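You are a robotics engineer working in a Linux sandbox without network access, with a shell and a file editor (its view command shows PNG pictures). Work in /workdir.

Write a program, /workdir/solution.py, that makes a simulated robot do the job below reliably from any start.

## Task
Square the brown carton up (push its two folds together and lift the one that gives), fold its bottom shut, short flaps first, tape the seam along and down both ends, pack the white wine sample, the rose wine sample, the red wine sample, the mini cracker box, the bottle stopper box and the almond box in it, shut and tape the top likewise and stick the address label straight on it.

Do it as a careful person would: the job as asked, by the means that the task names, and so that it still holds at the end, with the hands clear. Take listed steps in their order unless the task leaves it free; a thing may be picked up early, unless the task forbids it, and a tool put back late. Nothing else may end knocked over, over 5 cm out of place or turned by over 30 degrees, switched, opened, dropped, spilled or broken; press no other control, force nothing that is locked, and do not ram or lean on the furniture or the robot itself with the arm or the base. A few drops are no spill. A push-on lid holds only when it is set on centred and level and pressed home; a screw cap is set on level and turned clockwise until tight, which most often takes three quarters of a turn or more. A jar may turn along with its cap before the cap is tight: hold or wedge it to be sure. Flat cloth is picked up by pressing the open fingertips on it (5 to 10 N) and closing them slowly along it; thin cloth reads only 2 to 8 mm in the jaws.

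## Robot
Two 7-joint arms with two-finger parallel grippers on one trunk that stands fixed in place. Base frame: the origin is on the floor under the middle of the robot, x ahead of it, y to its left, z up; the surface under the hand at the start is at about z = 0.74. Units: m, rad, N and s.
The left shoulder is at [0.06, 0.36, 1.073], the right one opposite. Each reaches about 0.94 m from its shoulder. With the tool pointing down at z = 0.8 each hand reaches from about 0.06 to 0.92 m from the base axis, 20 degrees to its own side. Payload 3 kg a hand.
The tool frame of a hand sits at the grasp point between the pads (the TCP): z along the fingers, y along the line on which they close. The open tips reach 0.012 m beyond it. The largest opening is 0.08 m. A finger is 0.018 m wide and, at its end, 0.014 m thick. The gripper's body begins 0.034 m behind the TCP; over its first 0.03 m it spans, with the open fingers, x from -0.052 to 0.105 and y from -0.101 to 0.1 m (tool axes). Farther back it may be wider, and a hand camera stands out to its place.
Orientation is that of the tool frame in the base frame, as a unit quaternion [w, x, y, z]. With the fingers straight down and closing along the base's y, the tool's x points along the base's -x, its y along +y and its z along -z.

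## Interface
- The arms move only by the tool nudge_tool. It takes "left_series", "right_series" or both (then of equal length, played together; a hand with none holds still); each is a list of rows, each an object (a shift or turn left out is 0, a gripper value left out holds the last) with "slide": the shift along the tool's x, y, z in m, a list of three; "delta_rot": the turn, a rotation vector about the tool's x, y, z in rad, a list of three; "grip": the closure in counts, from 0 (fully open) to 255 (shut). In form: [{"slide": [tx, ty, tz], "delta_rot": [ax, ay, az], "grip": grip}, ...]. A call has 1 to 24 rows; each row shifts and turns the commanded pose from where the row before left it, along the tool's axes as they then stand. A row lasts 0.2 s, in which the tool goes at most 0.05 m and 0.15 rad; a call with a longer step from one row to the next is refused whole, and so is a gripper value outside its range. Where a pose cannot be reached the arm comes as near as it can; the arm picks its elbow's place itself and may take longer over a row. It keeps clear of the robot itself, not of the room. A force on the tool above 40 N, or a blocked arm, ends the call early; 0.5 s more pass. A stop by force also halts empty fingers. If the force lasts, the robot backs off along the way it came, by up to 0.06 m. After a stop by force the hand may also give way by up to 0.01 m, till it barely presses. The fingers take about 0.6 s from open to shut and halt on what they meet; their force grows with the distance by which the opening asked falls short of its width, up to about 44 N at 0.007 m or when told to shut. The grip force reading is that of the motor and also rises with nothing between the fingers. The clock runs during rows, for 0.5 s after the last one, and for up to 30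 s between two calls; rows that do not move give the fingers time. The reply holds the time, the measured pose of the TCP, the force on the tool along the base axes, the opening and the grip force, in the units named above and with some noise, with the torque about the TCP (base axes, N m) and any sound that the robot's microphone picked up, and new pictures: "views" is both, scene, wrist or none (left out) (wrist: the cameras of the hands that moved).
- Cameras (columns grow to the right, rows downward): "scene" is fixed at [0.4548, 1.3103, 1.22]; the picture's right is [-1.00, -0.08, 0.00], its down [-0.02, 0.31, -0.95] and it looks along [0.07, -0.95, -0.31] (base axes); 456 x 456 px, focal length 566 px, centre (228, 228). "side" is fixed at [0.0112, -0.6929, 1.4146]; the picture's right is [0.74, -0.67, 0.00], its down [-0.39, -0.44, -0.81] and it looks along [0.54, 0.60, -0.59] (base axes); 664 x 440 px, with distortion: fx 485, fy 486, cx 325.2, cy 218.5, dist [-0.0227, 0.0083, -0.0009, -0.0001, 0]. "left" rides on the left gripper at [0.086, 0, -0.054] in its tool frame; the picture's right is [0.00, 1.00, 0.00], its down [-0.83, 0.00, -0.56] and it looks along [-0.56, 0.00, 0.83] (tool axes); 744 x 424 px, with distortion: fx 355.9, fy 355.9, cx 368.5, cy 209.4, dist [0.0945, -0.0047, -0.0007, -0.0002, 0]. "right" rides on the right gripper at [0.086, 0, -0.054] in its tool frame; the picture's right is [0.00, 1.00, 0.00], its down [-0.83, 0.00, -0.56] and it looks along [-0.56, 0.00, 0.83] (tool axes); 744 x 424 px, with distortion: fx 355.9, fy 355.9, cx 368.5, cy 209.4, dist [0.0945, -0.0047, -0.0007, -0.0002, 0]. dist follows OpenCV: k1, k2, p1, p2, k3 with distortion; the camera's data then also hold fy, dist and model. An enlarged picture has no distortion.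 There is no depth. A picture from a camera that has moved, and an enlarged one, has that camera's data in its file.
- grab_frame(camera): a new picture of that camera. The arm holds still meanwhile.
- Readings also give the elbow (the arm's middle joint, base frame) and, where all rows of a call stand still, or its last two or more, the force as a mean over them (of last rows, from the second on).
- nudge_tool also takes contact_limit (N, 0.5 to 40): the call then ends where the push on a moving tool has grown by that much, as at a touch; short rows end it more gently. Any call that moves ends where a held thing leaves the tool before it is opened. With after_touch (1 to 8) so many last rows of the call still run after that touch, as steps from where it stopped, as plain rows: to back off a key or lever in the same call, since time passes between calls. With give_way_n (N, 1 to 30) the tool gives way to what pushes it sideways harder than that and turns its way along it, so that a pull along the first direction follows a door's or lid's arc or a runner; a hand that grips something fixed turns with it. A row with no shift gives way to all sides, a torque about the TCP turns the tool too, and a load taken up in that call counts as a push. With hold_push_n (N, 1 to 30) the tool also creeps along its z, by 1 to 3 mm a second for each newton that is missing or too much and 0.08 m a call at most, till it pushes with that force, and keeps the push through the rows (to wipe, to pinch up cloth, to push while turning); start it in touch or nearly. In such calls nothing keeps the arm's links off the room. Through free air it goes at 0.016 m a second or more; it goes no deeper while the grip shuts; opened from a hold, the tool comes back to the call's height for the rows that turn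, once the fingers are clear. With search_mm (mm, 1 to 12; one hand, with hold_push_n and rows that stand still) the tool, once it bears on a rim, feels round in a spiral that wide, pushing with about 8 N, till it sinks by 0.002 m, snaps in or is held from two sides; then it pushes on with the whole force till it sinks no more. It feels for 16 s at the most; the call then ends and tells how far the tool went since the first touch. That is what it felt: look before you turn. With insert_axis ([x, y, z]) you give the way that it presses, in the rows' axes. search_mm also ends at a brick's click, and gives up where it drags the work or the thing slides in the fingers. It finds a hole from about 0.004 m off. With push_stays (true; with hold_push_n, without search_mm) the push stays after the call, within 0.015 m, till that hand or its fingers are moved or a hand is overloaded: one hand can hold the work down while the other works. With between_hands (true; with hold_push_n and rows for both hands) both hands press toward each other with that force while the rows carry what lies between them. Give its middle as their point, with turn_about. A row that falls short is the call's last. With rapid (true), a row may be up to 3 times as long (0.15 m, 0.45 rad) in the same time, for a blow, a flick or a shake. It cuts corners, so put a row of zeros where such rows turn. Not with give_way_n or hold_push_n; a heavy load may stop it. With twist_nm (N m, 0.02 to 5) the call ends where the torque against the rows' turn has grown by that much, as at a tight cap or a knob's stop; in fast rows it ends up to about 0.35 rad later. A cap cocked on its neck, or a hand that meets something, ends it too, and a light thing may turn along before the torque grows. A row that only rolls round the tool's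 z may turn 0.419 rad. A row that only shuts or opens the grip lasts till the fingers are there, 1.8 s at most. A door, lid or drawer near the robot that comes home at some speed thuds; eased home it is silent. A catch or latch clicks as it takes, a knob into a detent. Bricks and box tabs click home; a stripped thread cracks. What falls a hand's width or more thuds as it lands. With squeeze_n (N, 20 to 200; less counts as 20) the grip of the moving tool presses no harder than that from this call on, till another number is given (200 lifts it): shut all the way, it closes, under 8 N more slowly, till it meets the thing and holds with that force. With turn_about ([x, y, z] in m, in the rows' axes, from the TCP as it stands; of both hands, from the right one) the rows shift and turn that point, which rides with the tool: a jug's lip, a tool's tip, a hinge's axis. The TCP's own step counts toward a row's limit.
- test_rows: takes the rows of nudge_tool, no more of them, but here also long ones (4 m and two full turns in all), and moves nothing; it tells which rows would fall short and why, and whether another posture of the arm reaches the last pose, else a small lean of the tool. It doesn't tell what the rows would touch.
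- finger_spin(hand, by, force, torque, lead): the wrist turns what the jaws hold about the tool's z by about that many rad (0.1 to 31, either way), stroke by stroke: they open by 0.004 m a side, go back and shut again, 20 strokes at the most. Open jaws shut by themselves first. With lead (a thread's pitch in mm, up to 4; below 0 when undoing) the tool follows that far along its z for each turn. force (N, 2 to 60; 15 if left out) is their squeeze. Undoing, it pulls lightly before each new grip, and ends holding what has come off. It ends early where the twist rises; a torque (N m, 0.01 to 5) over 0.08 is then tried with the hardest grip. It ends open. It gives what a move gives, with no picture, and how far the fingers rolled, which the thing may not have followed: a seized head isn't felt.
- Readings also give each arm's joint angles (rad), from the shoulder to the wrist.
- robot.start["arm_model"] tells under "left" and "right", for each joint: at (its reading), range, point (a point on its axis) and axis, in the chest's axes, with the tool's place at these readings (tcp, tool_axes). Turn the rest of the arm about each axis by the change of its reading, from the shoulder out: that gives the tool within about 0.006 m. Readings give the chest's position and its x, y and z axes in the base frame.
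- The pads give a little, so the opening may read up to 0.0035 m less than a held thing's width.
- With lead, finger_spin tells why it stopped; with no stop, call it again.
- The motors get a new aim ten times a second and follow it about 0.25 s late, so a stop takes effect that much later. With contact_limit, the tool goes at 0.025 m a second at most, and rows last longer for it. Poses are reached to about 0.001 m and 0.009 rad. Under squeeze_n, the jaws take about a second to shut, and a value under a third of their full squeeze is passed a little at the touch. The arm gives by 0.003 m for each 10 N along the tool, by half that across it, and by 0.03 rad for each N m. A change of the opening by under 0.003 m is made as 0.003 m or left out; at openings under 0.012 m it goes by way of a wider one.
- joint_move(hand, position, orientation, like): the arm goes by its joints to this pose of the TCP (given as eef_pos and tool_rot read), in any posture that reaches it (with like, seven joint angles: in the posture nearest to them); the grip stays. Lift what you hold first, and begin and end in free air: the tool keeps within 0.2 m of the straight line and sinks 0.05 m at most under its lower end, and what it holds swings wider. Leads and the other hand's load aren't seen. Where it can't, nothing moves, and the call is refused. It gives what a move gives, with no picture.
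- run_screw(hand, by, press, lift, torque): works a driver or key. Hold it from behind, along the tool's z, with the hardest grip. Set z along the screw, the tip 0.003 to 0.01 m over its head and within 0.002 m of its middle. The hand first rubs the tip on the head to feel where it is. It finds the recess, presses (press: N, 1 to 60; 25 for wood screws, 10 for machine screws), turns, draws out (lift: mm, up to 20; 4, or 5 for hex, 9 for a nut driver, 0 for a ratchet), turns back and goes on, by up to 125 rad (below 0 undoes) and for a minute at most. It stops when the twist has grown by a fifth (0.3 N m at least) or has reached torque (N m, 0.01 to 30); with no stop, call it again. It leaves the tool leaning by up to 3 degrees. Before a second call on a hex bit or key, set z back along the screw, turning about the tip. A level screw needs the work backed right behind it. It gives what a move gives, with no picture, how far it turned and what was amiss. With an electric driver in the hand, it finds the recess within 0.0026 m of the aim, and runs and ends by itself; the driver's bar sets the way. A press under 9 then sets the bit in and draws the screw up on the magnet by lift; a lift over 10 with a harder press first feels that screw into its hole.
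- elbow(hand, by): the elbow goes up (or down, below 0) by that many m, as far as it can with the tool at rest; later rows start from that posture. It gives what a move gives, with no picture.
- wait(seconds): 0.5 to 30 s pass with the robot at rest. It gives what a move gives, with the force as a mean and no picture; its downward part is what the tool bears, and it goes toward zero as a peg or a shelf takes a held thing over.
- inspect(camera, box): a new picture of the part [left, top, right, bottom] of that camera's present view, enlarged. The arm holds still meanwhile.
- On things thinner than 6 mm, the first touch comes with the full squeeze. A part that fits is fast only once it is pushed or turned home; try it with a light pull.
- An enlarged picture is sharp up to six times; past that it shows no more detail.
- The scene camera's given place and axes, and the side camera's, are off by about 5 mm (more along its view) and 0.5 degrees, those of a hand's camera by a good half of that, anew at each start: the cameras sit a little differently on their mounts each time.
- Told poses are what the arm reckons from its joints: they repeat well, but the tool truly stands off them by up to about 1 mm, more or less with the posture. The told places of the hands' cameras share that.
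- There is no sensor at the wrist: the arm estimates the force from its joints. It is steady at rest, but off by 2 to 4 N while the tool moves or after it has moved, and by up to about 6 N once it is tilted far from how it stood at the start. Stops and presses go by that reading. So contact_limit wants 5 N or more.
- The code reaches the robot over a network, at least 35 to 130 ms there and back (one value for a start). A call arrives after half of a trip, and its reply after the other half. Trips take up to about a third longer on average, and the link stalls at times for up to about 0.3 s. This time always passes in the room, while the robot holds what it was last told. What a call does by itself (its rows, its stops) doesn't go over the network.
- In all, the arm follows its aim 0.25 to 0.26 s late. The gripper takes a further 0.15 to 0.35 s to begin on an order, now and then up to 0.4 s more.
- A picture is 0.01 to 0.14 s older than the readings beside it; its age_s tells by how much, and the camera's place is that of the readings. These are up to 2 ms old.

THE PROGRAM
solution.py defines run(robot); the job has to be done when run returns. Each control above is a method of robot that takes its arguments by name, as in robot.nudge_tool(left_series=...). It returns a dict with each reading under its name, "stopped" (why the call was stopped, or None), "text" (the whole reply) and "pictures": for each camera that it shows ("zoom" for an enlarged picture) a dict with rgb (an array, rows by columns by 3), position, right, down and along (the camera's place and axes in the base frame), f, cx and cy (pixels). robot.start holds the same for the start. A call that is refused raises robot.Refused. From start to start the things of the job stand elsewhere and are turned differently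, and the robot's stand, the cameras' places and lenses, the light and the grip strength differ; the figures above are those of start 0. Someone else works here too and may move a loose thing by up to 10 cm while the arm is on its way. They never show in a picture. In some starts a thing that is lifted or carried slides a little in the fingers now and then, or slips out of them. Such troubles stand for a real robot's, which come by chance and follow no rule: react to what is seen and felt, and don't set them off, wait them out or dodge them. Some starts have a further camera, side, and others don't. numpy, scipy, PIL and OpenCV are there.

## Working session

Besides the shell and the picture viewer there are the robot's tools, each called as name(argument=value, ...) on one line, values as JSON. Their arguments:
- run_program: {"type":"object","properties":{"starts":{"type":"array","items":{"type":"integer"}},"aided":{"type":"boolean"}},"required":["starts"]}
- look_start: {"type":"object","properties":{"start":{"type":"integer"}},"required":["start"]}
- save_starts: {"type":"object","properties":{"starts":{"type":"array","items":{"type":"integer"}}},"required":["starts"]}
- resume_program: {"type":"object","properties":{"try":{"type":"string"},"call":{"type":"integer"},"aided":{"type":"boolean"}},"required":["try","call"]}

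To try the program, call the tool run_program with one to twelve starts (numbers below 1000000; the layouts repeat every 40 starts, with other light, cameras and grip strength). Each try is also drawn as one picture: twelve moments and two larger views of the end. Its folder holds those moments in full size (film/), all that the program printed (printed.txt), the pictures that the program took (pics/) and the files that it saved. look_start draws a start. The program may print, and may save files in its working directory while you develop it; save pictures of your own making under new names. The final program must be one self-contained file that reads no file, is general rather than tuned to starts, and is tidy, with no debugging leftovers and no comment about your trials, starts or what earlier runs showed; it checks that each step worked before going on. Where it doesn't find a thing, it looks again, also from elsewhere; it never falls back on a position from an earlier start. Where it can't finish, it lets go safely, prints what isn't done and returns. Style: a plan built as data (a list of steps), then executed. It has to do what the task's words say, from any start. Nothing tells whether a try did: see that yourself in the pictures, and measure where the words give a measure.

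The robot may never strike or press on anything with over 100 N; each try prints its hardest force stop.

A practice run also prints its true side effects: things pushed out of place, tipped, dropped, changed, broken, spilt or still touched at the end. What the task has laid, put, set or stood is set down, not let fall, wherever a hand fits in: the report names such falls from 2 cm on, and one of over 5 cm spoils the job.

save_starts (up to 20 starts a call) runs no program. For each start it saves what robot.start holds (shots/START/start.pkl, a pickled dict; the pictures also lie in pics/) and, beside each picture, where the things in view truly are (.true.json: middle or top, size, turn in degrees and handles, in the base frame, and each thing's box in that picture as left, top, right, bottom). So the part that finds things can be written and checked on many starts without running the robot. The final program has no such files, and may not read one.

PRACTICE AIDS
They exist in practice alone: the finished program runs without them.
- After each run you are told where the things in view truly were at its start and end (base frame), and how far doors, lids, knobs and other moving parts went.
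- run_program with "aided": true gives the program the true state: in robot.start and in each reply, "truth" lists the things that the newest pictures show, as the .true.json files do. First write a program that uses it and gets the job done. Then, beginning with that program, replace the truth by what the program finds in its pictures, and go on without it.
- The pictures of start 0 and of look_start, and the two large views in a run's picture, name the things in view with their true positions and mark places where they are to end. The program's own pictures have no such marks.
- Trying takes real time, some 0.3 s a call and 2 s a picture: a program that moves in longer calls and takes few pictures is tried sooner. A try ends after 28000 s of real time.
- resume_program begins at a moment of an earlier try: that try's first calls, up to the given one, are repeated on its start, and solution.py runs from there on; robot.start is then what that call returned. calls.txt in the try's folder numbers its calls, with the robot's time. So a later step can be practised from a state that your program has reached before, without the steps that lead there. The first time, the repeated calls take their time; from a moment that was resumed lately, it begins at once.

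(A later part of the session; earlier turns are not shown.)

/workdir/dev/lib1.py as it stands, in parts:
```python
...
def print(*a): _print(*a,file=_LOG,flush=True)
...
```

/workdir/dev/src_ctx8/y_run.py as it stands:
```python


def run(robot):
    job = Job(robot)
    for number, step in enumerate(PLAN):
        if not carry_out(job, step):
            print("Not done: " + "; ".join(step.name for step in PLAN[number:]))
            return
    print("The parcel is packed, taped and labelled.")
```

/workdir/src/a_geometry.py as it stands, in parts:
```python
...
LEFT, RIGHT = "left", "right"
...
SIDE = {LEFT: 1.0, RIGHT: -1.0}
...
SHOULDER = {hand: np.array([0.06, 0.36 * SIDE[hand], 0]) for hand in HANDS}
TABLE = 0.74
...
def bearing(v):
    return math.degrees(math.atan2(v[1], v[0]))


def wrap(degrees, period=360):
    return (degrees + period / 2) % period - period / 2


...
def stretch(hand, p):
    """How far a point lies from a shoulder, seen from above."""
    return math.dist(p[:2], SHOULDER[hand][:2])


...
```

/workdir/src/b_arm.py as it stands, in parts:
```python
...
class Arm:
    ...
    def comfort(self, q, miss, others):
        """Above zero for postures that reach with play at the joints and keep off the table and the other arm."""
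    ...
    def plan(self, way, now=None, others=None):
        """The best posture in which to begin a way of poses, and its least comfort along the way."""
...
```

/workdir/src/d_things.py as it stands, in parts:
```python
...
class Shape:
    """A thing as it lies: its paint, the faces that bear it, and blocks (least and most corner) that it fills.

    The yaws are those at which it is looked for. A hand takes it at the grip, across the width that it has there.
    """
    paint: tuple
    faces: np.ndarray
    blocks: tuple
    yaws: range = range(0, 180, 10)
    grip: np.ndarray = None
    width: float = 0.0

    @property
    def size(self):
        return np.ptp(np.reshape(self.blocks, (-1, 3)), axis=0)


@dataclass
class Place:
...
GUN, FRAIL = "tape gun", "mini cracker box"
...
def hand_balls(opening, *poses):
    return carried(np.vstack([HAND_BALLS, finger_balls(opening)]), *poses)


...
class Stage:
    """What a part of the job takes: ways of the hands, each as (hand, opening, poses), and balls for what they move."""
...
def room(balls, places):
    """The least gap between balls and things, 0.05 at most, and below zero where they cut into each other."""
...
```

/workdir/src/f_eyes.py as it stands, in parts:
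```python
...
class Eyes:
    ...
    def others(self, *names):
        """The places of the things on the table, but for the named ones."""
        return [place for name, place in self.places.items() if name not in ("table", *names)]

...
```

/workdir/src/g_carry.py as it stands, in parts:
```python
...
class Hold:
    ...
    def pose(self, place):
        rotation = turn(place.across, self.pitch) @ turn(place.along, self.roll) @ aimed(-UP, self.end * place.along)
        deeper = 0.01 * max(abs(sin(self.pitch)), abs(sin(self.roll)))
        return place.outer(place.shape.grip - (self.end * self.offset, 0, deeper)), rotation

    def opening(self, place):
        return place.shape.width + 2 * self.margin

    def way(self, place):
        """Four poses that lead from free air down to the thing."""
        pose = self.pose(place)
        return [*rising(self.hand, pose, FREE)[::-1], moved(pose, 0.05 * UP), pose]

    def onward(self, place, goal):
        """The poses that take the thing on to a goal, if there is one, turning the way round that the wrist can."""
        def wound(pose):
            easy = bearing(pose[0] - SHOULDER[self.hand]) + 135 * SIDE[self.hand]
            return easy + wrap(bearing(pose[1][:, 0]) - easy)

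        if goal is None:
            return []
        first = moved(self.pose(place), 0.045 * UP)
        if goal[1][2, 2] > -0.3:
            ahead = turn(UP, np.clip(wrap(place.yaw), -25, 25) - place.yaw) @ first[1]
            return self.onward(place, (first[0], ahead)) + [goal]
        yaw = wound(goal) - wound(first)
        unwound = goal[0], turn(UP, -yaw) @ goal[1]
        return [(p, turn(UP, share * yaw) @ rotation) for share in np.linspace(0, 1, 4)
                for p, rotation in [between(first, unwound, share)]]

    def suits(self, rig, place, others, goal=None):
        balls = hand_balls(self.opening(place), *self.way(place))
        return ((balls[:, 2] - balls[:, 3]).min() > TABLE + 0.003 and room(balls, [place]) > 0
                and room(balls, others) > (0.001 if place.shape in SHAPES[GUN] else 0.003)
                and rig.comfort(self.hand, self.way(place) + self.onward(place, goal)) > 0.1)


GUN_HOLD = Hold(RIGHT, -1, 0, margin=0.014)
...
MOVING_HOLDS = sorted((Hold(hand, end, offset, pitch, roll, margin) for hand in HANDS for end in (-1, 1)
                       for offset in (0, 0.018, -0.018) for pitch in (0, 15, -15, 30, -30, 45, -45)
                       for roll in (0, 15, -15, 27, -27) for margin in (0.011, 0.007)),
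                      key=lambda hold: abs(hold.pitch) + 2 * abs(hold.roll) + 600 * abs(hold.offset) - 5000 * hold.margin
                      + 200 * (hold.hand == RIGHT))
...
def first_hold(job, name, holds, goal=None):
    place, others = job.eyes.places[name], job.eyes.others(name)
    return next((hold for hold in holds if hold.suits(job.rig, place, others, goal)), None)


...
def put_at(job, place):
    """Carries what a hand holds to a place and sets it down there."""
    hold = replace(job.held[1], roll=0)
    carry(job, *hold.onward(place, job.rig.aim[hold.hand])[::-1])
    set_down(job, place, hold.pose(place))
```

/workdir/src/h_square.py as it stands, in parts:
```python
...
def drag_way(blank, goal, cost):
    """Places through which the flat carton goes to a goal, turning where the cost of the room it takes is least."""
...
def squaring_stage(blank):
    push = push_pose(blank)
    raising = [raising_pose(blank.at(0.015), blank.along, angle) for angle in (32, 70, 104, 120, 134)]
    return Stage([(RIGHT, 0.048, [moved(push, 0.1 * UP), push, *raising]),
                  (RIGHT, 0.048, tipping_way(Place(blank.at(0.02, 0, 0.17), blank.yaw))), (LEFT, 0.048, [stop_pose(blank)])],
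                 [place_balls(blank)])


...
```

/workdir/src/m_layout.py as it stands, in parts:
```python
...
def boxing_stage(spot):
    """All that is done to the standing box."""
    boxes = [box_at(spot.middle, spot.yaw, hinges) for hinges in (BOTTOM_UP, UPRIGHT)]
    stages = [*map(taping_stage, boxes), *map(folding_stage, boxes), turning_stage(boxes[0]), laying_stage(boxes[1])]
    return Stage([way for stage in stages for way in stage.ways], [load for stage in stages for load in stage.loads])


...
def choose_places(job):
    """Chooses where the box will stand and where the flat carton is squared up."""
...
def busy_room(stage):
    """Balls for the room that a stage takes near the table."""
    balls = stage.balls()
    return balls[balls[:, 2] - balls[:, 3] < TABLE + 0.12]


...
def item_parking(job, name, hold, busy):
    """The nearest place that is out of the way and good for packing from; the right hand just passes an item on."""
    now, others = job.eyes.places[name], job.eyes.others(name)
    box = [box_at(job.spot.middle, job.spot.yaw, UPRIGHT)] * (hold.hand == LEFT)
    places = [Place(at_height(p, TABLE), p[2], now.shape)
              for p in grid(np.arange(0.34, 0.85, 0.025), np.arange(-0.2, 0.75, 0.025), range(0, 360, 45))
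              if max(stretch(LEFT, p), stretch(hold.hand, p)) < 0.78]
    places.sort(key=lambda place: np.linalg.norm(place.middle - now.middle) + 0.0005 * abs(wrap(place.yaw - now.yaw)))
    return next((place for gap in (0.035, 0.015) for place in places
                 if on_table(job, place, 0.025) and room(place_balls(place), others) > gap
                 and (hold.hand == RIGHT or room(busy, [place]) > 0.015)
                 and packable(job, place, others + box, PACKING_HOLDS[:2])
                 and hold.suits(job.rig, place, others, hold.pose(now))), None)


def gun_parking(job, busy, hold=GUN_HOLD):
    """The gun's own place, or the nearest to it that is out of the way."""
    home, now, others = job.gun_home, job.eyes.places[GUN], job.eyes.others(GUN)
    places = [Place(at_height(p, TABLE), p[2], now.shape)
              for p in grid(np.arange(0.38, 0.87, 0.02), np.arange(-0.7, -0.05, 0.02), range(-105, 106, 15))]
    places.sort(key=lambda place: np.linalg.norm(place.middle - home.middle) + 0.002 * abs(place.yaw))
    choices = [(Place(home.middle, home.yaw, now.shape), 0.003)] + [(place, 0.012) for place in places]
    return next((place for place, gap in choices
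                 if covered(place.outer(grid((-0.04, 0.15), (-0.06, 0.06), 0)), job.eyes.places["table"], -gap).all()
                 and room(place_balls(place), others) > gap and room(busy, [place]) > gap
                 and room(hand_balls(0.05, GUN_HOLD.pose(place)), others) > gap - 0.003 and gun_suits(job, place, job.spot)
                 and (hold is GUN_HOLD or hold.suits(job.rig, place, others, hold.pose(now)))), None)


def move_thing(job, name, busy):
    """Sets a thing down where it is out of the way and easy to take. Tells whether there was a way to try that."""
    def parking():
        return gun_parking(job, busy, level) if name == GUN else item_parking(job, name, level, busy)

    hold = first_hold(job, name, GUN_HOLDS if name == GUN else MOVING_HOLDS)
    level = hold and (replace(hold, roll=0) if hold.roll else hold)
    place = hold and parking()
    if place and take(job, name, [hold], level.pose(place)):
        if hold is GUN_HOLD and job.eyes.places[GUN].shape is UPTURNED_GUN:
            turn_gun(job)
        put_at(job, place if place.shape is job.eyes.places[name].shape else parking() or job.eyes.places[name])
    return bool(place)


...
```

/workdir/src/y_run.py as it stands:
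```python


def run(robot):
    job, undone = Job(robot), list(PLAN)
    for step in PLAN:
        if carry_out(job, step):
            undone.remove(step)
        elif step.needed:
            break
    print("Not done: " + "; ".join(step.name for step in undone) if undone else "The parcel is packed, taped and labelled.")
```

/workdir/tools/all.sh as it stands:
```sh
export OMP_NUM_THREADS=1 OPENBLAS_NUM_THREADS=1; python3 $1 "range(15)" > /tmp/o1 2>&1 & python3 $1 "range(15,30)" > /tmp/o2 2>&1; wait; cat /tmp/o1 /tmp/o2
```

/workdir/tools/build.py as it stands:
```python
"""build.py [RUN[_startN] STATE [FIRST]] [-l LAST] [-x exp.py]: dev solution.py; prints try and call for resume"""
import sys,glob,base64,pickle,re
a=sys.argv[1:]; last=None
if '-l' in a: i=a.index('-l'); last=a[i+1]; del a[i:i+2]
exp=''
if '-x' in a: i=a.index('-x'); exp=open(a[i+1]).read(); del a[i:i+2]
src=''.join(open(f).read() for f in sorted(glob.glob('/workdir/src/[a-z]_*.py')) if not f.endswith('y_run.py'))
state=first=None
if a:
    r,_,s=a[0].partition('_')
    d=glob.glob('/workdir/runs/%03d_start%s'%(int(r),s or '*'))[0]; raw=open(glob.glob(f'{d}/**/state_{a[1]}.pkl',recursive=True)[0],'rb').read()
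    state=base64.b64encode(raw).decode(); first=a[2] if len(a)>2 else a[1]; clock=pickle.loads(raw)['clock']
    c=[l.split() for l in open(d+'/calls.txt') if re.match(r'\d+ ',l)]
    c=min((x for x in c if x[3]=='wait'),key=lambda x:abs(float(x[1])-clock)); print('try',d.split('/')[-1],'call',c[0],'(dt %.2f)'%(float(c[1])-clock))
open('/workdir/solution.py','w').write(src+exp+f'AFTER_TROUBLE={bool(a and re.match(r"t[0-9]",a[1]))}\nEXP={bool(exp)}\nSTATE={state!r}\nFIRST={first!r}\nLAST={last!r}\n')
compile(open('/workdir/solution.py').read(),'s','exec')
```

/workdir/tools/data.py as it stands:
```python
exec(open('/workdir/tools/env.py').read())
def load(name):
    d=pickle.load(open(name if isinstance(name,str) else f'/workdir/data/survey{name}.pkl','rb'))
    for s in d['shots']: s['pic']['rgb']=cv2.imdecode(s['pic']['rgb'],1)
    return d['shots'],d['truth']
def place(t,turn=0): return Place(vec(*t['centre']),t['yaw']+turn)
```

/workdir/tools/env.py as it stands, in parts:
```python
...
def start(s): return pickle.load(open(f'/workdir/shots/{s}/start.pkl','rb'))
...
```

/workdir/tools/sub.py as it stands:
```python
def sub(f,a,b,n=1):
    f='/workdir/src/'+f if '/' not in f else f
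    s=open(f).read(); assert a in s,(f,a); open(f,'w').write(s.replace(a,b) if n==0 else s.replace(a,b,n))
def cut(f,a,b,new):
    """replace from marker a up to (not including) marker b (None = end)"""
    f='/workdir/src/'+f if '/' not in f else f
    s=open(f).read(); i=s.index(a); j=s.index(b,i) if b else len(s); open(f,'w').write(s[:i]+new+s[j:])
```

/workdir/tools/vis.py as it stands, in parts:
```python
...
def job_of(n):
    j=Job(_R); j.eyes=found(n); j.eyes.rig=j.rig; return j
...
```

```bash
cd /workdir; cat > /tmp/d1.py <<'E'
exec(open('/workdir/tools/vis.py').read())
print(ARM[LEFT].low, ARM[LEFT].high, start(0)['arm_model']['left']['range'])
for n,name in ((2,'almond box'),(5,'red wine sample'),(7,'rose wine sample'),(9,'white wine sample'),(26,'red wine sample'),(27,'red wine sample'),(22,'white wine sample')):
    j=job_of(n); P=j.eyes.places; p=P[name]; print(n,name,p.middle,p.yaw,'%.3f %.3f'%(stretch(LEFT,p.middle),stretch(RIGHT,p.middle)))
    k=0; t0=time.time()
    for h in MOVING_HOLDS:
        balls=hand_balls(h.opening(p),*h.way(p))
        if (balls[:, 2] - balls[:, 3]).min() > TABLE + 0.003 and room(balls, [p]) > 0 and room(balls,j.eyes.others(name))>0.003:
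            c=j.rig.comfort(h.hand,h.way(p))
            if c>-0.1: print('   ',*vars(h).values(),'%.2f'%c,'%.2f'%j.rig.comfort(h.hand,h.way(p)[-1:])); k+=1
            if k>3 or time.time()-t0>15: break
E
python3 /tmp/d1.py
```

```text
[-2.862 -1.728 -2.862  0.55  -2.862 -0.576 -3.648] [2.862 1.728 2.862 3.037 2.862 3.124 2.077] [[-2.86234, 2.86234], [-1.72788, 1.72788], [-2.86234, 2.86234], [0.10472, 3.03687], [-2.86234, 2.86234], [-0.57596, 3.12414], [-3.64774, 2.07694]]
2 almond box [0.844 0.141 0.74 ] 73.46793788216442 0.814 0.930
    left -1 0.018 0 -15 0.007 0.45 0.45
    left 1 -0.018 0 -15 0.007 0.45 0.45
    left -1 0 15 -15 0.007 0.45 0.45
    left -1 0.018 15 -15 0.007 0.45 0.45
5 red wine sample [0.874 0.066 0.74 ] 30.535842324677418 0.865 0.919
    left -1 -0.018 -15 -15 0.011 0.22 0.22
    left 1 0.018 -15 -15 0.011 0.22 0.22
    left 1 0.018 -45 0 0.011 0.16 0.16
    left 1 0 -30 -15 0.011 0.30 0.30
7 rose wine sample [ 0.824 -0.024  0.74 ] 85.637563943864 0.854 0.834
    left -1 0 15 -15 0.011 0.09 0.10
    left 1 0 15 -15 0.011 0.11 0.11
    left -1 0.018 15 -15 0.011 0.23 0.24
    left 1 -0.018 15 -15 0.011 0.25 0.25
9 white wine sample [0.401 0.37  0.74 ] 164.04905422744707 0.341 0.805
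    left -1 0 0 0 0.011 0.25 0.32
    left 1 0 0 0 0.011 0.25 0.32
    left -1 0.018 0 0 0.011 0.20 0.28
    left -1 -0.018 0 0 0.011 0.31 0.37
26 red wine sample [0.82  0.036 0.74 ] 65.76851170682414 0.826 0.857
    left -1 0 0 -15 0.011 0.40 0.40
    left 1 0 0 -15 0.011 0.40 0.40
    left -1 0.018 0 -15 0.011 0.39 0.39
    left -1 -0.018 0 -15 0.011 0.40 0.40
27 red wine sample [ 0.852 -0.03   0.74 ] 32.3933618887782 0.883 0.858
    left 1 0.018 -45 -15 0.011 0.05 0.05
    left -1 0 -30 -27 0.007 0.09 0.09
    left 1 0.018 -45 -15 0.007 0.05 0.05
    left 1 0.018 -45 -27 0.011 0.28 0.28
22 white wine sample [0.444 0.414 0.74 ] 161.02950923433082 0.388 0.864
    left -1 0 0 0 0.011 0.38 0.44
    left 1 0 0 0 0.011 0.38 0.43
    left -1 0.018 0 0 0.011 0.35 0.40
    left -1 -0.018 0 0 0.011 0.42 0.45
```

```bash
cd /workdir; cat > /tmp/e.py <<'E'
exec(open('/workdir/tools/sub.py').read())
sub('g_carry.py','''    def opening(self, place):''','''    @property
    def level(self):
        """The hold as it is once the pads have rolled the thing square to themselves."""
        return replace(self, roll=0)

    def opening(self, place):''')
sub('g_carry.py','hold = replace(job.held[1], roll=0)','hold = job.held[1].level')
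sub('m_layout.py','and hold.suits(job.rig, place, others, hold.pose(now))), None)','and hold.level.suits(job.rig, place, others, hold.pose(now))), None)')
sub('m_layout.py','hold is GUN_HOLD or hold.suits(','hold is GUN_HOLD or hold.level.suits(')
sub('m_layout.py','''        return gun_parking(job, busy, level) if name == GUN else item_parking(job, name, level, busy)''','''        return gun_parking(job, busy, hold) if name == GUN else item_parking(job, name, hold, busy)''')
sub('m_layout.py','''    level = hold and (replace(hold, roll=0) if hold.roll else hold)
''','')
sub('m_layout.py','level.pose(place)):','hold.level.pose(place)):')
E
python3 /tmp/e.py; cat > /tmp/d1.py <<'E'
exec(open('/workdir/tools/vis.py').read())
for n,name in ((9,'white wine sample'),(22,'white wine sample')):
    j=job_of(n); P=j.eyes.places; p=P[name]; j.gun_home=P[GUN]
    choose_places(j); squaring, boxing = squaring_stage(j.flat), boxing_stage(j.spot)
    busy=busy_room(Stage(squaring.ways + boxing.ways, list(map(place_balls, drag_way(j.box, j.flat, j.crowding))) + squaring.loads + boxing.loads))
    h=first_hold(j,name,MOVING_HOLDS); q=item_parking(j,name,h,busy); print(n,h,p.middle,p.yaw,q.middle,q.yaw)
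    for w in (h.way(p)+h.onward(p,h.pose(q)), h.way(q)+h.onward(q,h.pose(p))):
        print([int(bearing(x[1][:,0])) for x in w],[round(j.rig.comfort(h.hand,w[:k]),2) for k in range(1,9)],ARM[LEFT].plan(w[:4])[0],ARM[LEFT].plan(w)[0])
E
python3 /tmp/d1.py
```

```text
9 Hold(hand='left', end=-1, offset=0, pitch=0, roll=0, margin=0.011) [0.401 0.37  0.74 ] 164.04905422744707 [0.365 0.45  0.74 ] 135.0
[-15, -15, -15, -15, -15, 94, -155, -45] [np.float64(0.4), np.float64(0.27), np.float64(0.25), np.float64(0.25), np.float64(0.25), np.float64(0.25), np.float64(0.24), np.float64(0.05)] [ 1.26  -1.357 -0.984  2.61  -0.957  1.662 -2.597] [ 0.148 -0.657 -0.168  2.707 -0.116  1.088 -3.351]
[-45, -45, -45, -45, -45, -155, 94, -15] [np.float64(0.3), np.float64(0.21), np.float64(0.18), np.float64(0.18), np.float64(0.18), np.float64(0.1), np.float64(0.1), np.float64(0.11)] [ 0.866 -1.291 -0.916  2.68  -0.867  1.585 -3.422] [ 1.991  1.009 -2.386  2.719  0.639  1.336  1.499]
22 Hold(hand='left', end=-1, offset=0, pitch=0, roll=0, margin=0.011) [0.444 0.414 0.74 ] 161.02950923433082 [0.39  0.425 0.74 ] 135.0
[-18, -18, -18, -18, -18, 92, -156, -45] [np.float64(0.45), np.float64(0.39), np.float64(0.38), np.float64(0.38), np.float64(0.38), np.float64(0.36), np.float64(0.34), np.float64(0.18)] [ 1.112 -1.062 -1.035  2.51  -0.859  1.44  -2.898] [-2.331  0.745  2.286  2.55  -0.581  1.2   -3.131]
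[-45, -45, -45, -45, -45, -156, 92, -18] [np.float64(0.35), np.float64(0.26), np.float64(0.24), np.float64(0.24), np.float64(0.24), np.float64(0.18), np.float64(0.18), np.float64(0.17)] [ 1.047 -1.313 -0.967  2.627 -0.922  1.619 -3.297] [ 2.049  0.948 -2.351  2.675  0.641  1.304  1.601]
```

```bash
cd /workdir; cat > /tmp/e.py <<'E'
exec(open('/workdir/tools/sub.py').read())
sub('g_carry.py','''    def onward(self, place, goal):
        """The poses that take the thing on to a goal, if there is one, turning the way round that the wrist can."""
        def wound(pose):
            easy = bearing(pose[0] - SHOULDER[self.hand]) + 135 * SIDE[self.hand]
            return easy + wrap(bearing(pose[1][:, 0]) - easy)
''','''    def twist(self, pose):
        """How far the wrist is wound from the middle of its range."""
        return wrap(bearing(pose[1][:, 0]) - bearing(pose[0] - SHOULDER[self.hand]) - 135 * SIDE[self.hand])

    def onward(self, place, goal):
        """The poses that take the thing on to a goal, if there is one, turning the way round that the wrist can."""
        def wound(pose):
            return bearing(pose[0] - SHOULDER[self.hand]) + self.twist(pose)
''')
sub('g_carry.py','''        return ((balls[:, 2] - balls[:, 3]).min() > TABLE + 0.003 and room(balls, [place]) > 0
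                and room(balls, others)''','''        return (abs(self.twist(self.pose(place))) < 150 and (balls[:, 2] - balls[:, 3]).min() > TABLE + 0.003
                and room(balls, [place]) > 0 and room(balls, others)''')
sub('m_layout.py','''    places.sort(key=lambda place: np.linalg.norm(place.middle - now.middle) + 0.0005 * abs(wrap(place.yaw - now.yaw)))''','''    twist = hold.twist(hold.pose(now))
    places.sort(key=lambda place: math.dist(place.middle, now.middle) + 0.0005 * abs(hold.twist(hold.pose(place)) - twist))''')
E
python3 /tmp/e.py; timeout 560 sh /tmp/all.sh /tmp/p3.py
```

```text
0 10s 0.53 0.16 0 0.60 0.08 -70 whi^8 ros^8 d1 | G^32^31(c0.19) | G^25^23 lab 0 c0.45
1 22s 0.53 0.16 0 0.58 -0.02 -100 whi^7 ros^8 red^8 min^8 d1 | G^32^31(c0.19) | G^25^23 lab 0 c0.45
2 11s 0.55 0.12 -5 0.56 0.04 -100 bot/-30/0^8 alm/0/-15^8 d1 | G^32(c0.17)^31(c0.15) | G^25(c0.20)^23(c0.19) lab 0 c0.45
3 9s 0.53 0.20 0 0.56 0.10 -80 tapR^9 d1 | G^32^31m | G^25^23 lab 0 c0.45
4 12s 0.55 0.12 -5 0.60 -0.02 -80 whi^8 red^9 alm^7 d1 | G^32(c0.19)^31(c0.18) | G^25^23(c0.20) lab 20 c0.35
5 12s 0.57 0.16 0 0.58 0.10 -80 red/-15/-15^8 d1 | G^32^31 | G^25^23 lab 0 c0.45
6 13s 0.53 0.14 0 0.56 0.04 -90 whi^9 ros/15/0^8 min^8 d1 | G^32^31(c0.12) | G^25^23(c0.16) lab 0 c0.45
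7 13s 0.53 0.14 0 0.58 -0.04 -100 whi^8 ros/15/-15^8 red^8 bot^7 d1 | G^32(c0.20)^31(c0.12) | G^25^23(c0.16) lab 0 c0.45
8 10s 0.53 0.16 0 0.50 0.12 -80 whi^8(c0.16) min^8 d1 | G^32^31 ros^25(c0.16) | G^25^23 lab 0 c0.45
9 11s 0.53 0.16 0 0.50 0.12 -80 whi^8(c0.17) ros/-15/0^8(c0.13) d2 | G^32^31 whi^25(c0.18) | G^25^23 lab 0 c0.26
10 11s 0.55 0.14 0 0.62 0.10 -70 d1 | G^32^31(c0.18) | G^25^24 lab 0 c0.45
11 11s 0.53 0.14 0 0.58 0.02 -100 whi^8 ros^8 bot^8 d1 | G^32^31(c0.16) | G^25^23(c0.20) lab 0 c0.45
12 23s 0.53 0.16 0 0.58 -0.02 -90 whi^7 ros^8 min^7 bot^8 alm^8 d3 | G^32^31(c0.19) | G^25^23 lab 20 c0.30
13 20s 0.57 0.14 0 0.58 0.02 -90 ros^7 bot/0/-15^8 alm^8 d1 | G^32^31 | G^25^23 lab 0 c0.45
14 10s 0.55 0.26 -5 0.58 0.04 -80 tapR^14 d2 | G^32^31m | G^25^23 lab 0 c0.45
15 12s 0.57 0.16 0 0.58 0.10 -80 whi^8 min^8 d1 | G^32^31 | G^25^23 lab 20 c0.45
16 18s 0.53 0.16 0 0.58 0.04 -70 whi^8(c0.20) min/-15/0^7(c0.16) bot^8 d1 | G^32^31(c0.18) min^25(c0.17) | G^25^23 lab 0 c0.45
17 8s 0.55 0.12 -5 0.58 0.06 -90 whi^9 min^8 d1 | G^32(c0.19)^31(c0.17) | G^25^23(c0.20) lab 0 c0.45
18 9s 0.57 0.12 -5 0.58 -0.02 -90 whi^8 red^7 alm^8 d1 | G^32^31(c0.19) | G^25^23 lab 0 c0.45
19 9s 0.53 0.16 0 0.58 0.12 -70 ros^8 d1 | G^32^31(c0.19) | G^25^24 lab 0 c0.45
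20 16s 0.59 0.10 -5 0.58 -0.06 -90 red/-15/0^7 min^8 bot^7 d1 | G^32^31(c0.19) | G^25^23 lab 0 c0.45
21 11s 0.61 0.14 -5 0.62 0.02 -90 whi^8 red^8 tapR^9 d1 | G^32^31m | G^25^23 lab 0 c0.45
22 10s 0.53 0.16 0 0.50 0.14 -80 whi^8 ros^8 alm^8 d1 | G^32^31 | G^25^23 lab 0 c0.45
23 12s 0.53 0.16 0 0.50 0.06 -90 whi^8 red^8 d1 | G^32^31 | G^25^23 lab 0 c0.45
24 7s 0.53 0.24 0 0.58 0.12 -70 red^9 tapR^9 d1 | G^32^31m | G^25^23 lab 0 c0.45
25 18s 0.59 0.12 -5 0.60 0.00 -90 whi^7 redR^7 red^8 ros^9 bot^7 d1 | G^32^31 | G^25^23 lab 0 c0.45
26 8s 0.57 0.16 0 0.60 0.04 -80 red/0/-15^8 bot^8 d1 | G^32^31 | G^25^23 lab 35 c0.33
27 22s 0.59 0.10 -5 0.58 0.02 -100 ros^8 red/-45/-27^8 min^8 alm^8 d1 | G^32^31(c0.17) | G^25^23 lab 0 c0.45
28 14s 0.55 0.12 -5 0.62 0.00 -90 ros^8 min^8 bot^7 d2 | G^32^31(c0.18) | G^25^23 lab 0 c0.45
29 10s 0.55 0.20 0 0.60 0.02 -80 whi^8 tapR^14 d2 | G^32^31m | G^25^23 lab 0 c0.45
```

```bash
cd /workdir; cp /tmp/p3.py tools/p3.py; python3 tools/build.py
```

```text
(no output)
```

run_program(starts=[47,68,14,26,3,15], aided=true)

```text
start 47: the program ran to its end; ended at 810 s after 400 calls; force stops 0; side effects: none; picture: runs/071_start47/film.png
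truly, at the start (base frame, m): brown carton middle [0.593, 0.025, 0.742], turned -100.0 degrees; white wine sample middle [0.623, 0.329, 0.758], turned -35.0 degrees; brown carton inside top [0.549, 0.032, 0.828], turned -100.0 degrees; rose wine sample middle [0.821, -0.024, 0.758], turned 86.0 degrees; red wine sample middle [0.719, 0.226, 0.758], turned 1.0 degrees; mini cracker box middle [0.539, 0.413, 0.757], turned 88.0 degrees; bottle stopper box middle [0.423, 0.128, 0.756], turned 70.0 degrees; almond box middle [0.734, 0.352, 0.755], turned 167.0 degrees; address label middle [0.539, -0.576, 0.815], turned -90.0 degrees; brown carton back top flap middle [0.655, -0.159, 0.752], turned to 0.0 degrees (shut 90.0, open 0.0); brown carton right top flap middle [0.645, -0.193, 0.745], turned to -0.0 degrees (shut 90.0, open 0.0); brown carton back wall middle [0.563, -0.143, 0.752], turned to 178.0 degrees (shut 90.0, open 0.0); brown carton right wall middle [0.557, -0.177, 0.745], turned to 2.0 degrees (shut 90.0, open 0.0); brown carton back bottom flap middle [0.471, -0.126, 0.752], turned to 0.0 degrees (shut 90.0, open 0.0); brown carton right bottom flap middle [0.468, -0.161, 0.745], turned to -0.0 degrees (shut 90.0, open 0.0); brown carton front top flap middle [0.686, 0.008, 0.742], turned to 0.0 degrees (shut 90.0, open 0.0)
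truly, at the end (base frame, m): brown carton middle [0.531, 0.246, 0.876], turned -180.0 degrees; white wine sample middle [0.64, 0.35, 0.758], turned -90.0 degrees; brown carton inside top [0.531, 0.16, 0.921], turned -180.0 degrees; rose wine sample middle [0.816, 0.173, 0.758], turned -137.0 degrees; red wine sample middle [0.765, 0.25, 0.758], turned 45.0 degrees; mini cracker box middle [0.539, 0.413, 0.757], turned 88.0 degrees; bottle stopper box middle [0.465, 0.324, 0.756], turned 90.0 degrees; almond box middle [0.734, 0.352, 0.755], turned 167.0 degrees; address label middle [0.539, -0.576, 0.815], turned -90.0 degrees; brown carton front bottom flap middle [0.531, 0.203, 0.927], turned to 90.2 degrees (shut 90.0, open 0.0); brown carton right bottom flap middle [0.452, 0.159, 0.923], turned to 90.0 degrees (shut 90.0, open 0.0); brown carton right wall middle [0.409, 0.159, 0.876], turned to 89.8 degrees (shut 90.0, open 0.0); label feeder middle [0.565, -0.576, 0.777], turned -90.0 degrees; brown carton left bottom flap middle [0.609, 0.16, 0.923], turned to 90.0 degrees (shut 90.0, open 0.0); brown carton back bottom flap middle [0.531, 0.116, 0.927], turned to 90.2 degrees (shut 90.0, open 0.0); brown carton front top flap middle [0.531, 0.246, 0.783], turned to 0.2 degrees (shut 90.0, open 0.0)
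truly, parts that move: brown carton back top flap turns from 90 (shut) to 0 (open) degrees: 0 at the start, -0.8 to 0.4 on the way, 0.1 at the end; brown carton right top flap turns from 90 (shut) to 0 (open) degrees: -0 at the start, -0 to -0 on the way, -0 at the end; brown carton back wall turns from 90 (shut) to 0 (open) degrees: 178 at the start, 45 to 178 on the way, 90.2 at the end; brown carton right wall turns from 90 (shut) to 0 (open) degrees: 2 at the start, 2 to 135 on the way, 89.8 at the end; brown carton back bottom flap turns from 90 (shut) to 0 (open) degrees: 0 at the start, -2.8 to 90.3 on the way, 90.2 at the end; brown carton right bottom flap turns from 90 (shut) to 0 (open) degrees: -0 at the start, -0 to 118.1 on the way, 90 at the end; brown carton front top flap turns from 90 (shut) to 0 (open) degrees: 0 at the start, 0 to 1.5 on the way, 0.2 at the end; brown carton left wall turns from 90 (shut) to 0 (open) degrees: 2 at the start, 2 to 113.8 on the way, 89.8 at the end
tape the bottom: the right hand fell short by 0.010 m and 0.08 rad
tape the bottom: the right hand fell short by 0.009 m and 0.08 rad
tape the bottom: stopped in row 7 (right hand): the held thing left the tool; the commanded pose is now the measured one
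tape the bottom: the tape gun is not to be seen

start 68: the program ran to its end; ended at 1143 s after 589 calls; force stops 0; side effects: none; picture: runs/071_start68/film.png
truly, at the start (base frame, m): brown carton middle [0.573, -0.004, 0.742], turned -21.0 degrees; white wine sample middle [0.663, 0.487, 0.758], turned -134.0 degrees; brown carton inside top [0.557, -0.046, 0.828], turned -21.0 degrees; rose wine sample middle [0.696, 0.252, 0.758], turned 155.0 degrees; red wine sample middle [0.757, 0.353, 0.758], turned 122.0 degrees; mini cracker box middle [0.556, 0.279, 0.757], turned 60.0 degrees; bottle stopper box middle [0.44, 0.164, 0.756], turned -57.0 degrees; almond box middle [0.48, 0.442, 0.755], turned -49.0 degrees; address label middle [0.649, -0.495, 0.815], turned -88.0 degrees; brown carton back bottom flap middle [0.697, -0.154, 0.752], turned to 0.0 degrees (shut 90.0, open 0.0); brown carton front bottom flap middle [0.539, -0.092, 0.742], turned to 0.0 degrees (shut 90.0, open 0.0); brown carton left bottom flap middle [0.508, -0.075, 0.749], turned to 0.0 degrees (shut 90.0, open 0.0); brown carton back wall middle [0.732, -0.066, 0.752], turned to 178.0 degrees (shut 90.0, open 0.0); brown carton left wall middle [0.541, 0.008, 0.749], turned to 2.0 degrees (shut 90.0, open 0.0); brown carton right bottom flap middle [0.732, -0.163, 0.745], turned to -0.0 degrees (shut 90.0, open 0.0); brown carton back top flap middle [0.766, 0.021, 0.752], turned to 0.0 degrees (shut 90.0, open 0.0)
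truly, at the end (base frame, m): brown carton middle [0.575, 0.213, 0.792], turned -6.0 degrees; white wine sample middle [0.659, 0.096, 0.765], turned 84.0 degrees; brown carton inside top [0.566, 0.127, 0.748], turned -6.0 degrees; rose wine sample middle [0.466, 0.119, 0.765], turned 84.0 degrees; red wine sample middle [0.623, 0.103, 0.765], turned 84.0 degrees; mini cracker box middle [0.505, 0.115, 0.764], turned -96.0 degrees; bottle stopper box middle [0.565, 0.107, 0.759], turned -96.0 degrees; almond box middle [0.564, 0.109, 0.79], turned -96.0 degrees; address label middle [0.569, 0.083, 0.845], turned -95.0 degrees; brown carton front top flap middle [0.571, 0.17, 0.843], turned to 90.2 degrees (shut 90.0, open 0.0); label feeder middle [0.675, -0.494, 0.777], turned -88.0 degrees; brown carton left top flap middle [0.488, 0.135, 0.839], turned to 89.9 degrees (shut 90.0, open 0.0)
truly, parts that move: brown carton back bottom flap turns from 90 (shut) to 0 (open) degrees: 0 at the start, -3 to 90.3 on the way, 90 at the end; brown carton front bottom flap turns from 90 (shut) to 0 (open) degrees: 0 at the start, -1.4 to 90.3 on the way, 90 at the end; brown carton left bottom flap turns from 90 (shut) to 0 (open) degrees: 0 at the start, 0 to 120.4 on the way, 89.7 at the end; brown carton back wall turns from 90 (shut) to 0 (open) degrees: 178 at the start, 45.1 to 178 on the way, 90.2 at the end; brown carton left wall turns from 90 (shut) to 0 (open) degrees: 2 at the start, 2 to 112.9 on the way, 89.8 at the end; brown carton right bottom flap turns from 90 (shut) to 0 (open) degrees: -0 at the start, -0.1 to 119.7 on the way, 89.7 at the end; brown carton back top flap turns from 90 (shut) to 0 (open) degrees: 0 at the start, 0 to 90.3 on the way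, 90.2 at the end; brown carton left top flap turns from 90 (shut) to 0 (open) degrees: 0 at the start, -0.7 to 121 on the way, 89.9 at the end
pack the bottle stopper box: stopped in row 8 (left hand): the held thing left the tool; the commanded pose is now the measured one

start 14: the program ran to its end; ended at 332 s after 162 calls; force stops 0; side effects: none; picture: runs/071_start14/film.png
truly, at the start (base frame, m): brown carton middle [0.612, 0.277, 0.742], turned 4.0 degrees; white wine sample middle [0.696, 0.67, 0.758], turned -122.0 degrees; brown carton inside top [0.615, 0.233, 0.828], turned 4.0 degrees; rose wine sample middle [0.512, 0.684, 0.758], turned 1.0 degrees; red wine sample middle [0.778, 0.524, 0.758], turned 143.0 degrees; mini cracker box middle [0.621, 0.503, 0.757], turned -152.0 degrees; bottle stopper box middle [0.572, 0.609, 0.756], turned 177.0 degrees; almond box middle [0.472, 0.48, 0.755], turned -46.0 degrees; address label middle [0.723, -0.249, 0.815], turned -77.0 degrees; brown carton left bottom flap middle [0.583, 0.185, 0.749], turned to 0.0 degrees (shut 90.0, open 0.0); red tape gun middle [0.719, -0.028, 0.769], turned -7.0 degrees; brown carton front bottom flap middle [0.618, 0.183, 0.742], turned to 0.0 degrees (shut 90.0, open 0.0); brown carton left wall middle [0.577, 0.275, 0.749], turned to 2.0 degrees (shut 90.0, open 0.0); brown carton back bottom flap middle [0.788, 0.196, 0.752], turned to 0.0 degrees (shut 90.0, open 0.0); label feeder middle [0.748, -0.243, 0.777], turned -77.0 degrees; brown carton left top flap middle [0.57, 0.364, 0.749], turned to 0.0 degrees (shut 90.0, open 0.0)
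truly, at the end (base frame, m): brown carton middle [0.565, 0.347, 0.876], turned 175.0 degrees; white wine sample middle [0.696, 0.67, 0.758], turned -122.0 degrees; brown carton inside top [0.558, 0.26, 0.921], turned 175.0 degrees; rose wine sample middle [0.512, 0.684, 0.758], turned 1.0 degrees; red wine sample middle [0.778, 0.524, 0.758], turned 143.0 degrees; mini cracker box middle [0.621, 0.503, 0.757], turned -152.0 degrees; bottle stopper box middle [0.572, 0.609, 0.756], turned 177.0 degrees; almond box middle [0.472, 0.48, 0.755], turned -46.0 degrees; address label middle [0.723, -0.249, 0.815], turned -77.0 degrees; brown carton front bottom flap middle [0.565, 0.347, 0.97], turned to 0.1 degrees (shut 90.0, open 0.0); brown carton right bottom flap middle [0.426, 0.272, 0.966], turned to -0.1 degrees (shut 90.0, open 0.0); brown carton right wall middle [0.426, 0.271, 0.876], turned to 82.4 degrees (shut 90.0, open 0.0); brown carton back bottom flap middle [0.529, 0.177, 0.97], turned to -0.1 degrees (shut 90.0, open 0.0); brown carton left bottom flap middle [0.669, 0.252, 0.966], turned to 0.3 degrees (shut 90.0, open 0.0); brown carton right top flap middle [0.426, 0.272, 0.787], turned to -0.0 degrees (shut 90.0, open 0.0); brown carton back wall middle [0.529, 0.177, 0.876], turned to 97.6 degrees (shut 90.0, open 0.0)
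truly, parts that move: brown carton left bottom flap turns from 90 (shut) to 0 (open) degrees: 0 at the start, 0 to 0.4 on the way, 0.3 at the end; brown carton front bottom flap turns from 90 (shut) to 0 (open) degrees: 0 at the start, 0 to 0.1 on the way, 0.1 at the end; brown carton left wall turns from 90 (shut) to 0 (open) degrees: 2 at the start, 2 to 112.4 on the way, 82.4 at the end; brown carton back bottom flap turns from 90 (shut) to 0 (open) degrees: 0 at the start, -2.8 to 1.3 on the way, -0.1 at the end; brown carton left top flap turns from 90 (shut) to 0 (open) degrees: 0 at the start, 0 to 0.4 on the way, 0.3 at the end; brown carton front top flap turns from 90 (shut) to 0 (open) degrees: 0 at the start, 0 to 0.2 on the way, 0.2 at the end; brown carton back top flap turns from 90 (shut) to 0 (open) degrees: 0 at the start, 0 to 0 on the way, 0 at the end; brown carton right top flap turns from 90 (shut) to 0 (open) degrees: -0 at the start, -0 to -0 on the way, -0 at the end
fold the bottom shut: the right hand fell short by 0.092 m and 0.01 rad
fold the bottom shut: the right hand fell short by 0.095 m and 0.00 rad
fold the bottom shut: the right hand fell short by 0.095 m and 0.00 rad
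fold the bottom shut: the right hand fell short by 0.095 m and 0.01 rad

start 26: the program ran to its end; ended at 674 s after 366 calls; force stops 0; side effects: parcel gun on the floor; picture: runs/071_start26/film.png
truly, at the start (base frame, m): brown carton middle [0.562, 0.106, 0.742], turned -83.0 degrees; white wine sample middle [0.537, 0.508, 0.758], turned -75.0 degrees; brown carton inside top [0.518, 0.101, 0.828], turned -83.0 degrees; rose wine sample middle [0.773, 0.347, 0.758], turned -88.0 degrees; red wine sample middle [0.821, 0.036, 0.758], turned -115.0 degrees; mini cracker box middle [0.483, 0.377, 0.757], turned -174.0 degrees; bottle stopper box middle [0.599, 0.316, 0.756], turned -96.0 degrees; almond box middle [0.674, 0.493, 0.755], turned -118.0 degrees; address label middle [0.732, -0.449, 0.815], turned -63.0 degrees; brown carton back wall middle [0.583, -0.063, 0.752], turned to 178.0 degrees (shut 90.0, open 0.0); brown carton right wall middle [0.587, -0.098, 0.745], turned to 2.0 degrees (shut 90.0, open 0.0); brown carton back bottom flap middle [0.49, -0.074, 0.752], turned to 0.0 degrees (shut 90.0, open 0.0); brown carton right bottom flap middle [0.498, -0.108, 0.745], turned to -0.0 degrees (shut 90.0, open 0.0); brown carton back top flap middle [0.676, -0.051, 0.752], turned to 0.0 degrees (shut 90.0, open 0.0); red tape gun middle [0.722, -0.266, 0.769], turned 14.0 degrees; brown carton front bottom flap middle [0.469, 0.095, 0.742], turned to 0.0 degrees (shut 90.0, open 0.0)
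truly, at the end (base frame, m): brown carton middle [0.57, 0.246, 0.876], turned 180.0 degrees; white wine sample middle [0.537, 0.508, 0.758], turned -75.0 degrees; brown carton inside top [0.57, 0.159, 0.921], turned 180.0 degrees; rose wine sample middle [0.773, 0.347, 0.758], turned -88.0 degrees; red wine sample middle [0.686, 0.348, 0.758], turned -90.0 degrees; mini cracker box middle [0.483, 0.377, 0.757], turned -174.0 degrees; bottle stopper box middle [0.59, 0.349, 0.756], turned -90.0 degrees; almond box middle [0.674, 0.493, 0.755], turned -118.0 degrees; address label middle [0.732, -0.449, 0.815], turned -63.0 degrees; brown carton front bottom flap middle [0.57, 0.202, 0.927], turned to 90.2 degrees (shut 90.0, open 0.0); brown carton right bottom flap middle [0.491, 0.159, 0.923], turned to 89.9 degrees (shut 90.0, open 0.0); brown carton right wall middle [0.448, 0.159, 0.876], turned to 89.6 degrees (shut 90.0, open 0.0); brown carton back bottom flap middle [0.569, 0.115, 0.927], turned to 90.2 degrees (shut 90.0, open 0.0); brown carton left bottom flap middle [0.648, 0.159, 0.923], turned to 89.9 degrees (shut 90.0, open 0.0); brown carton front top flap middle [0.57, 0.245, 0.783], turned to 0.7 degrees (shut 90.0, open 0.0)
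truly, parts that move: brown carton back wall turns from 90 (shut) to 0 (open) degrees: 178 at the start, 45 to 178 on the way, 90.4 at the end; brown carton right wall turns from 90 (shut) to 0 (open) degrees: 2 at the start, 2 to 135 on the way, 89.6 at the end; brown carton back bottom flap turns from 90 (shut) to 0 (open) degrees: 0 at the start, -2.8 to 90.3 on the way, 90.2 at the end; brown carton right bottom flap turns from 90 (shut) to 0 (open) degrees: -0 at the start, -0 to 118.4 on the way, 89.9 at the end; brown carton back top flap turns from 90 (shut) to 0 (open) degrees: 0 at the start, 0 to 1.2 on the way, 1.1 at the end; brown carton front bottom flap turns from 90 (shut) to 0 (open) degrees: 0 at the start, -1.4 to 90.3 on the way, 90.2 at the end; brown carton left wall turns from 90 (shut) to 0 (open) degrees: 2 at the start, 2 to 113.2 on the way, 89.6 at the end; brown carton left top flap turns from 90 (shut) to 0 (open) degrees: 0 at the start, 0 to 0 on the way, 0 at the end
tape the bottom: the right hand fell short by 0.010 m and 0.11 rad
tape the bottom: the tape gun is not to be seen
tape the bottom: the tape gun is not to be seen
tape the bottom: the tape gun is not to be seen

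start 3: the program ran to its end; ended at 635 s after 341 calls; force stops 0; side effects: parcel gun on the floor; picture: runs/071_start3/film.png
truly, at the start (base frame, m): brown carton middle [0.574, 0.198, 0.742], turned -85.0 degrees; white wine sample middle [0.407, 0.44, 0.758], turned -103.0 degrees; brown carton inside top [0.529, 0.195, 0.828], turned -85.0 degrees; rose wine sample middle [0.773, 0.521, 0.758], turned 79.0 degrees; red wine sample middle [0.584, 0.409, 0.758], turned 122.0 degrees; mini cracker box middle [0.739, 0.39, 0.757], turned 109.0 degrees; bottle stopper box middle [0.624, 0.545, 0.756], turned -175.0 degrees; almond box middle [0.81, 0.28, 0.755], turned -96.0 degrees; address label middle [0.654, -0.342, 0.815], turned -85.0 degrees; brown carton back bottom flap middle [0.494, 0.021, 0.752], turned to 0.0 degrees (shut 90.0, open 0.0); brown carton right bottom flap middle [0.501, -0.013, 0.745], turned to -0.0 degrees (shut 90.0, open 0.0); brown carton back wall middle [0.588, 0.029, 0.752], turned to 178.0 degrees (shut 90.0, open 0.0); brown carton front bottom flap middle [0.48, 0.191, 0.742], turned to 0.0 degrees (shut 90.0, open 0.0); brown carton back top flap middle [0.681, 0.037, 0.752], turned to 0.0 degrees (shut 90.0, open 0.0); brown carton left bottom flap middle [0.481, 0.226, 0.749], turned to 0.0 degrees (shut 90.0, open 0.0); brown carton left wall middle [0.571, 0.233, 0.749], turned to 2.0 degrees (shut 90.0, open 0.0)
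truly, at the end (base frame, m): brown carton middle [0.538, 0.292, 0.876], turned 179.0 degrees; white wine sample middle [0.407, 0.44, 0.758], turned -103.0 degrees; brown carton inside top [0.536, 0.205, 0.921], turned 179.0 degrees; rose wine sample middle [0.773, 0.521, 0.758], turned 79.0 degrees; red wine sample middle [0.584, 0.409, 0.758], turned 122.0 degrees; mini cracker box middle [0.739, 0.39, 0.757], turned 109.0 degrees; bottle stopper box middle [0.624, 0.545, 0.756], turned -175.0 degrees; almond box middle [0.81, 0.28, 0.755], turned -96.0 degrees; address label middle [0.654, -0.342, 0.815], turned -85.0 degrees; brown carton front bottom flap middle [0.537, 0.248, 0.927], turned to 90.3 degrees (shut 90.0, open 0.0); brown carton right bottom flap middle [0.457, 0.206, 0.923], turned to 90.0 degrees (shut 90.0, open 0.0); brown carton right wall middle [0.414, 0.207, 0.876], turned to 89.5 degrees (shut 90.0, open 0.0); brown carton back bottom flap middle [0.534, 0.161, 0.927], turned to 90.3 degrees (shut 90.0, open 0.0); brown carton left bottom flap middle [0.614, 0.203, 0.923], turned to 90.0 degrees (shut 90.0, open 0.0); brown carton front top flap middle [0.538, 0.29, 0.783], turned to 1.4 degrees (shut 90.0, open 0.0); brown carton right top flap middle [0.414, 0.208, 0.787], turned to 0.0 degrees (shut 90.0, open 0.0)
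truly, parts that move: brown carton back bottom flap turns from 90 (shut) to 0 (open) degrees: 0 at the start, -2.7 to 90.3 on the way, 90.3 at the end; brown carton right bottom flap turns from 90 (shut) to 0 (open) degrees: -0 at the start, -0 to 121.2 on the way, 90 at the end; brown carton back wall turns from 90 (shut) to 0 (open) degrees: 178 at the start, 45 to 178 on the way, 90.5 at the end; brown carton front bottom flap turns from 90 (shut) to 0 (open) degrees: 0 at the start, -1.5 to 90.3 on the way, 90.3 at the end; brown carton back top flap turns from 90 (shut) to 0 (open) degrees: 0 at the start, 0 to 1.1 on the way, -0 at the end; brown carton left bottom flap turns from 90 (shut) to 0 (open) degrees: 0 at the start, 0 to 121.4 on the way, 90 at the end; brown carton left wall turns from 90 (shut) to 0 (open) degrees: 2 at the start, 2 to 113.1 on the way, 89.5 at the end; brown carton left top flap turns from 90 (shut) to 0 (open) degrees: 0 at the start, 0 to 0 on the way, 0 at the end
tape the bottom: the right hand fell short by 0.012 m and 0.11 rad
tape the bottom: the tape gun is not to be seen
tape the bottom: the tape gun is not to be seen
tape the bottom: the tape gun is not to be seen

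start 15: the program ran to its end; ended at 901 s after 439 calls; force stops 1, the hardest at 42 N; side effects: parcel gun on the floor; picture: runs/071_start15/film.png
truly, at the start (base frame, m): brown carton middle [0.613, 0.117, 0.742], turned -82.0 degrees; white wine sample middle [0.49, 0.296, 0.758], turned 11.0 degrees; brown carton inside top [0.569, 0.111, 0.828], turned -82.0 degrees; rose wine sample middle [0.807, 0.249, 0.758], turned 35.0 degrees; red wine sample middle [0.683, 0.446, 0.758], turned -13.0 degrees; mini cracker box middle [0.595, 0.316, 0.757], turned -96.0 degrees; bottle stopper box middle [0.794, 0.415, 0.756], turned -1.0 degrees; almond box middle [0.461, 0.364, 0.755], turned -24.0 degrees; address label middle [0.727, -0.417, 0.815], turned -82.0 degrees; brown carton back bottom flap middle [0.545, -0.065, 0.752], turned to 0.0 degrees (shut 90.0, open 0.0); brown carton right bottom flap middle [0.554, -0.099, 0.745], turned to -0.0 degrees (shut 90.0, open 0.0); brown carton back wall middle [0.638, -0.051, 0.752], turned to 178.0 degrees (shut 90.0, open 0.0); brown carton front bottom flap middle [0.52, 0.103, 0.742], turned to 0.0 degrees (shut 90.0, open 0.0); brown carton right wall middle [0.643, -0.086, 0.745], turned to 2.0 degrees (shut 90.0, open 0.0); brown carton left bottom flap middle [0.519, 0.139, 0.749], turned to 0.0 degrees (shut 90.0, open 0.0); brown carton left wall middle [0.608, 0.152, 0.749], turned to 2.0 degrees (shut 90.0, open 0.0)
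truly, at the end (base frame, m): brown carton middle [0.57, 0.248, 0.876], turned 180.0 degrees; white wine sample middle [0.49, 0.475, 0.758], turned 45.0 degrees; brown carton inside top [0.57, 0.161, 0.921], turned 180.0 degrees; rose wine sample middle [0.807, 0.249, 0.758], turned 35.0 degrees; red wine sample middle [0.683, 0.446, 0.758], turned -13.0 degrees; mini cracker box middle [0.691, 0.549, 0.757], turned -90.0 degrees; bottle stopper box middle [0.794, 0.415, 0.756], turned -1.0 degrees; almond box middle [0.461, 0.364, 0.755], turned -24.0 degrees; address label middle [0.727, -0.417, 0.815], turned -82.0 degrees; brown carton front bottom flap middle [0.57, 0.204, 0.927], turned to 90.3 degrees (shut 90.0, open 0.0); brown carton right bottom flap middle [0.491, 0.161, 0.923], turned to 90.0 degrees (shut 90.0, open 0.0); brown carton right wall middle [0.448, 0.161, 0.876], turned to 89.9 degrees (shut 90.0, open 0.0); brown carton back bottom flap middle [0.57, 0.117, 0.927], turned to 90.3 degrees (shut 90.0, open 0.0); brown carton left bottom flap middle [0.648, 0.161, 0.923], turned to 90.0 degrees (shut 90.0, open 0.0)
truly, parts that move: brown carton back bottom flap turns from 90 (shut) to 0 (open) degrees: 0 at the start, -2.7 to 90.3 on the way, 90.3 at the end; brown carton right bottom flap turns from 90 (shut) to 0 (open) degrees: -0 at the start, -0 to 120 on the way, 90 at the end; brown carton back wall turns from 90 (shut) to 0 (open) degrees: 178 at the start, 45.1 to 178 on the way, 90.1 at the end; brown carton front bottom flap turns from 90 (shut) to 0 (open) degrees: 0 at the start, -1.5 to 90.3 on the way, 90.3 at the end; brown carton right wall turns from 90 (shut) to 0 (open) degrees: 2 at the start, 2 to 134.9 on the way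, 89.9 at the end; brown carton left bottom flap turns from 90 (shut) to 0 (open) degrees: 0 at the start, 0 to 120.4 on the way, 90 at the end; brown carton left wall turns from 90 (shut) to 0 (open) degrees: 2 at the start, 2 to 112.7 on the way, 89.9 at the end; brown carton left top flap turns from 90 (shut) to 0 (open) degrees: 0 at the start, 0 to 0 on the way, 0 at the end
tape the bottom: the right hand fell short by 0.072 m and 0.13 rad
tape the bottom: the right hand fell short by 0.009 m and 0.08 rad
tape the bottom: stopped in row 9 (right hand): the force on the tool passed its limit at 42 N (the readings are from after the stop); the commanded pose is now the measured one
tape the bottom: the tape gun is not to be seen
```

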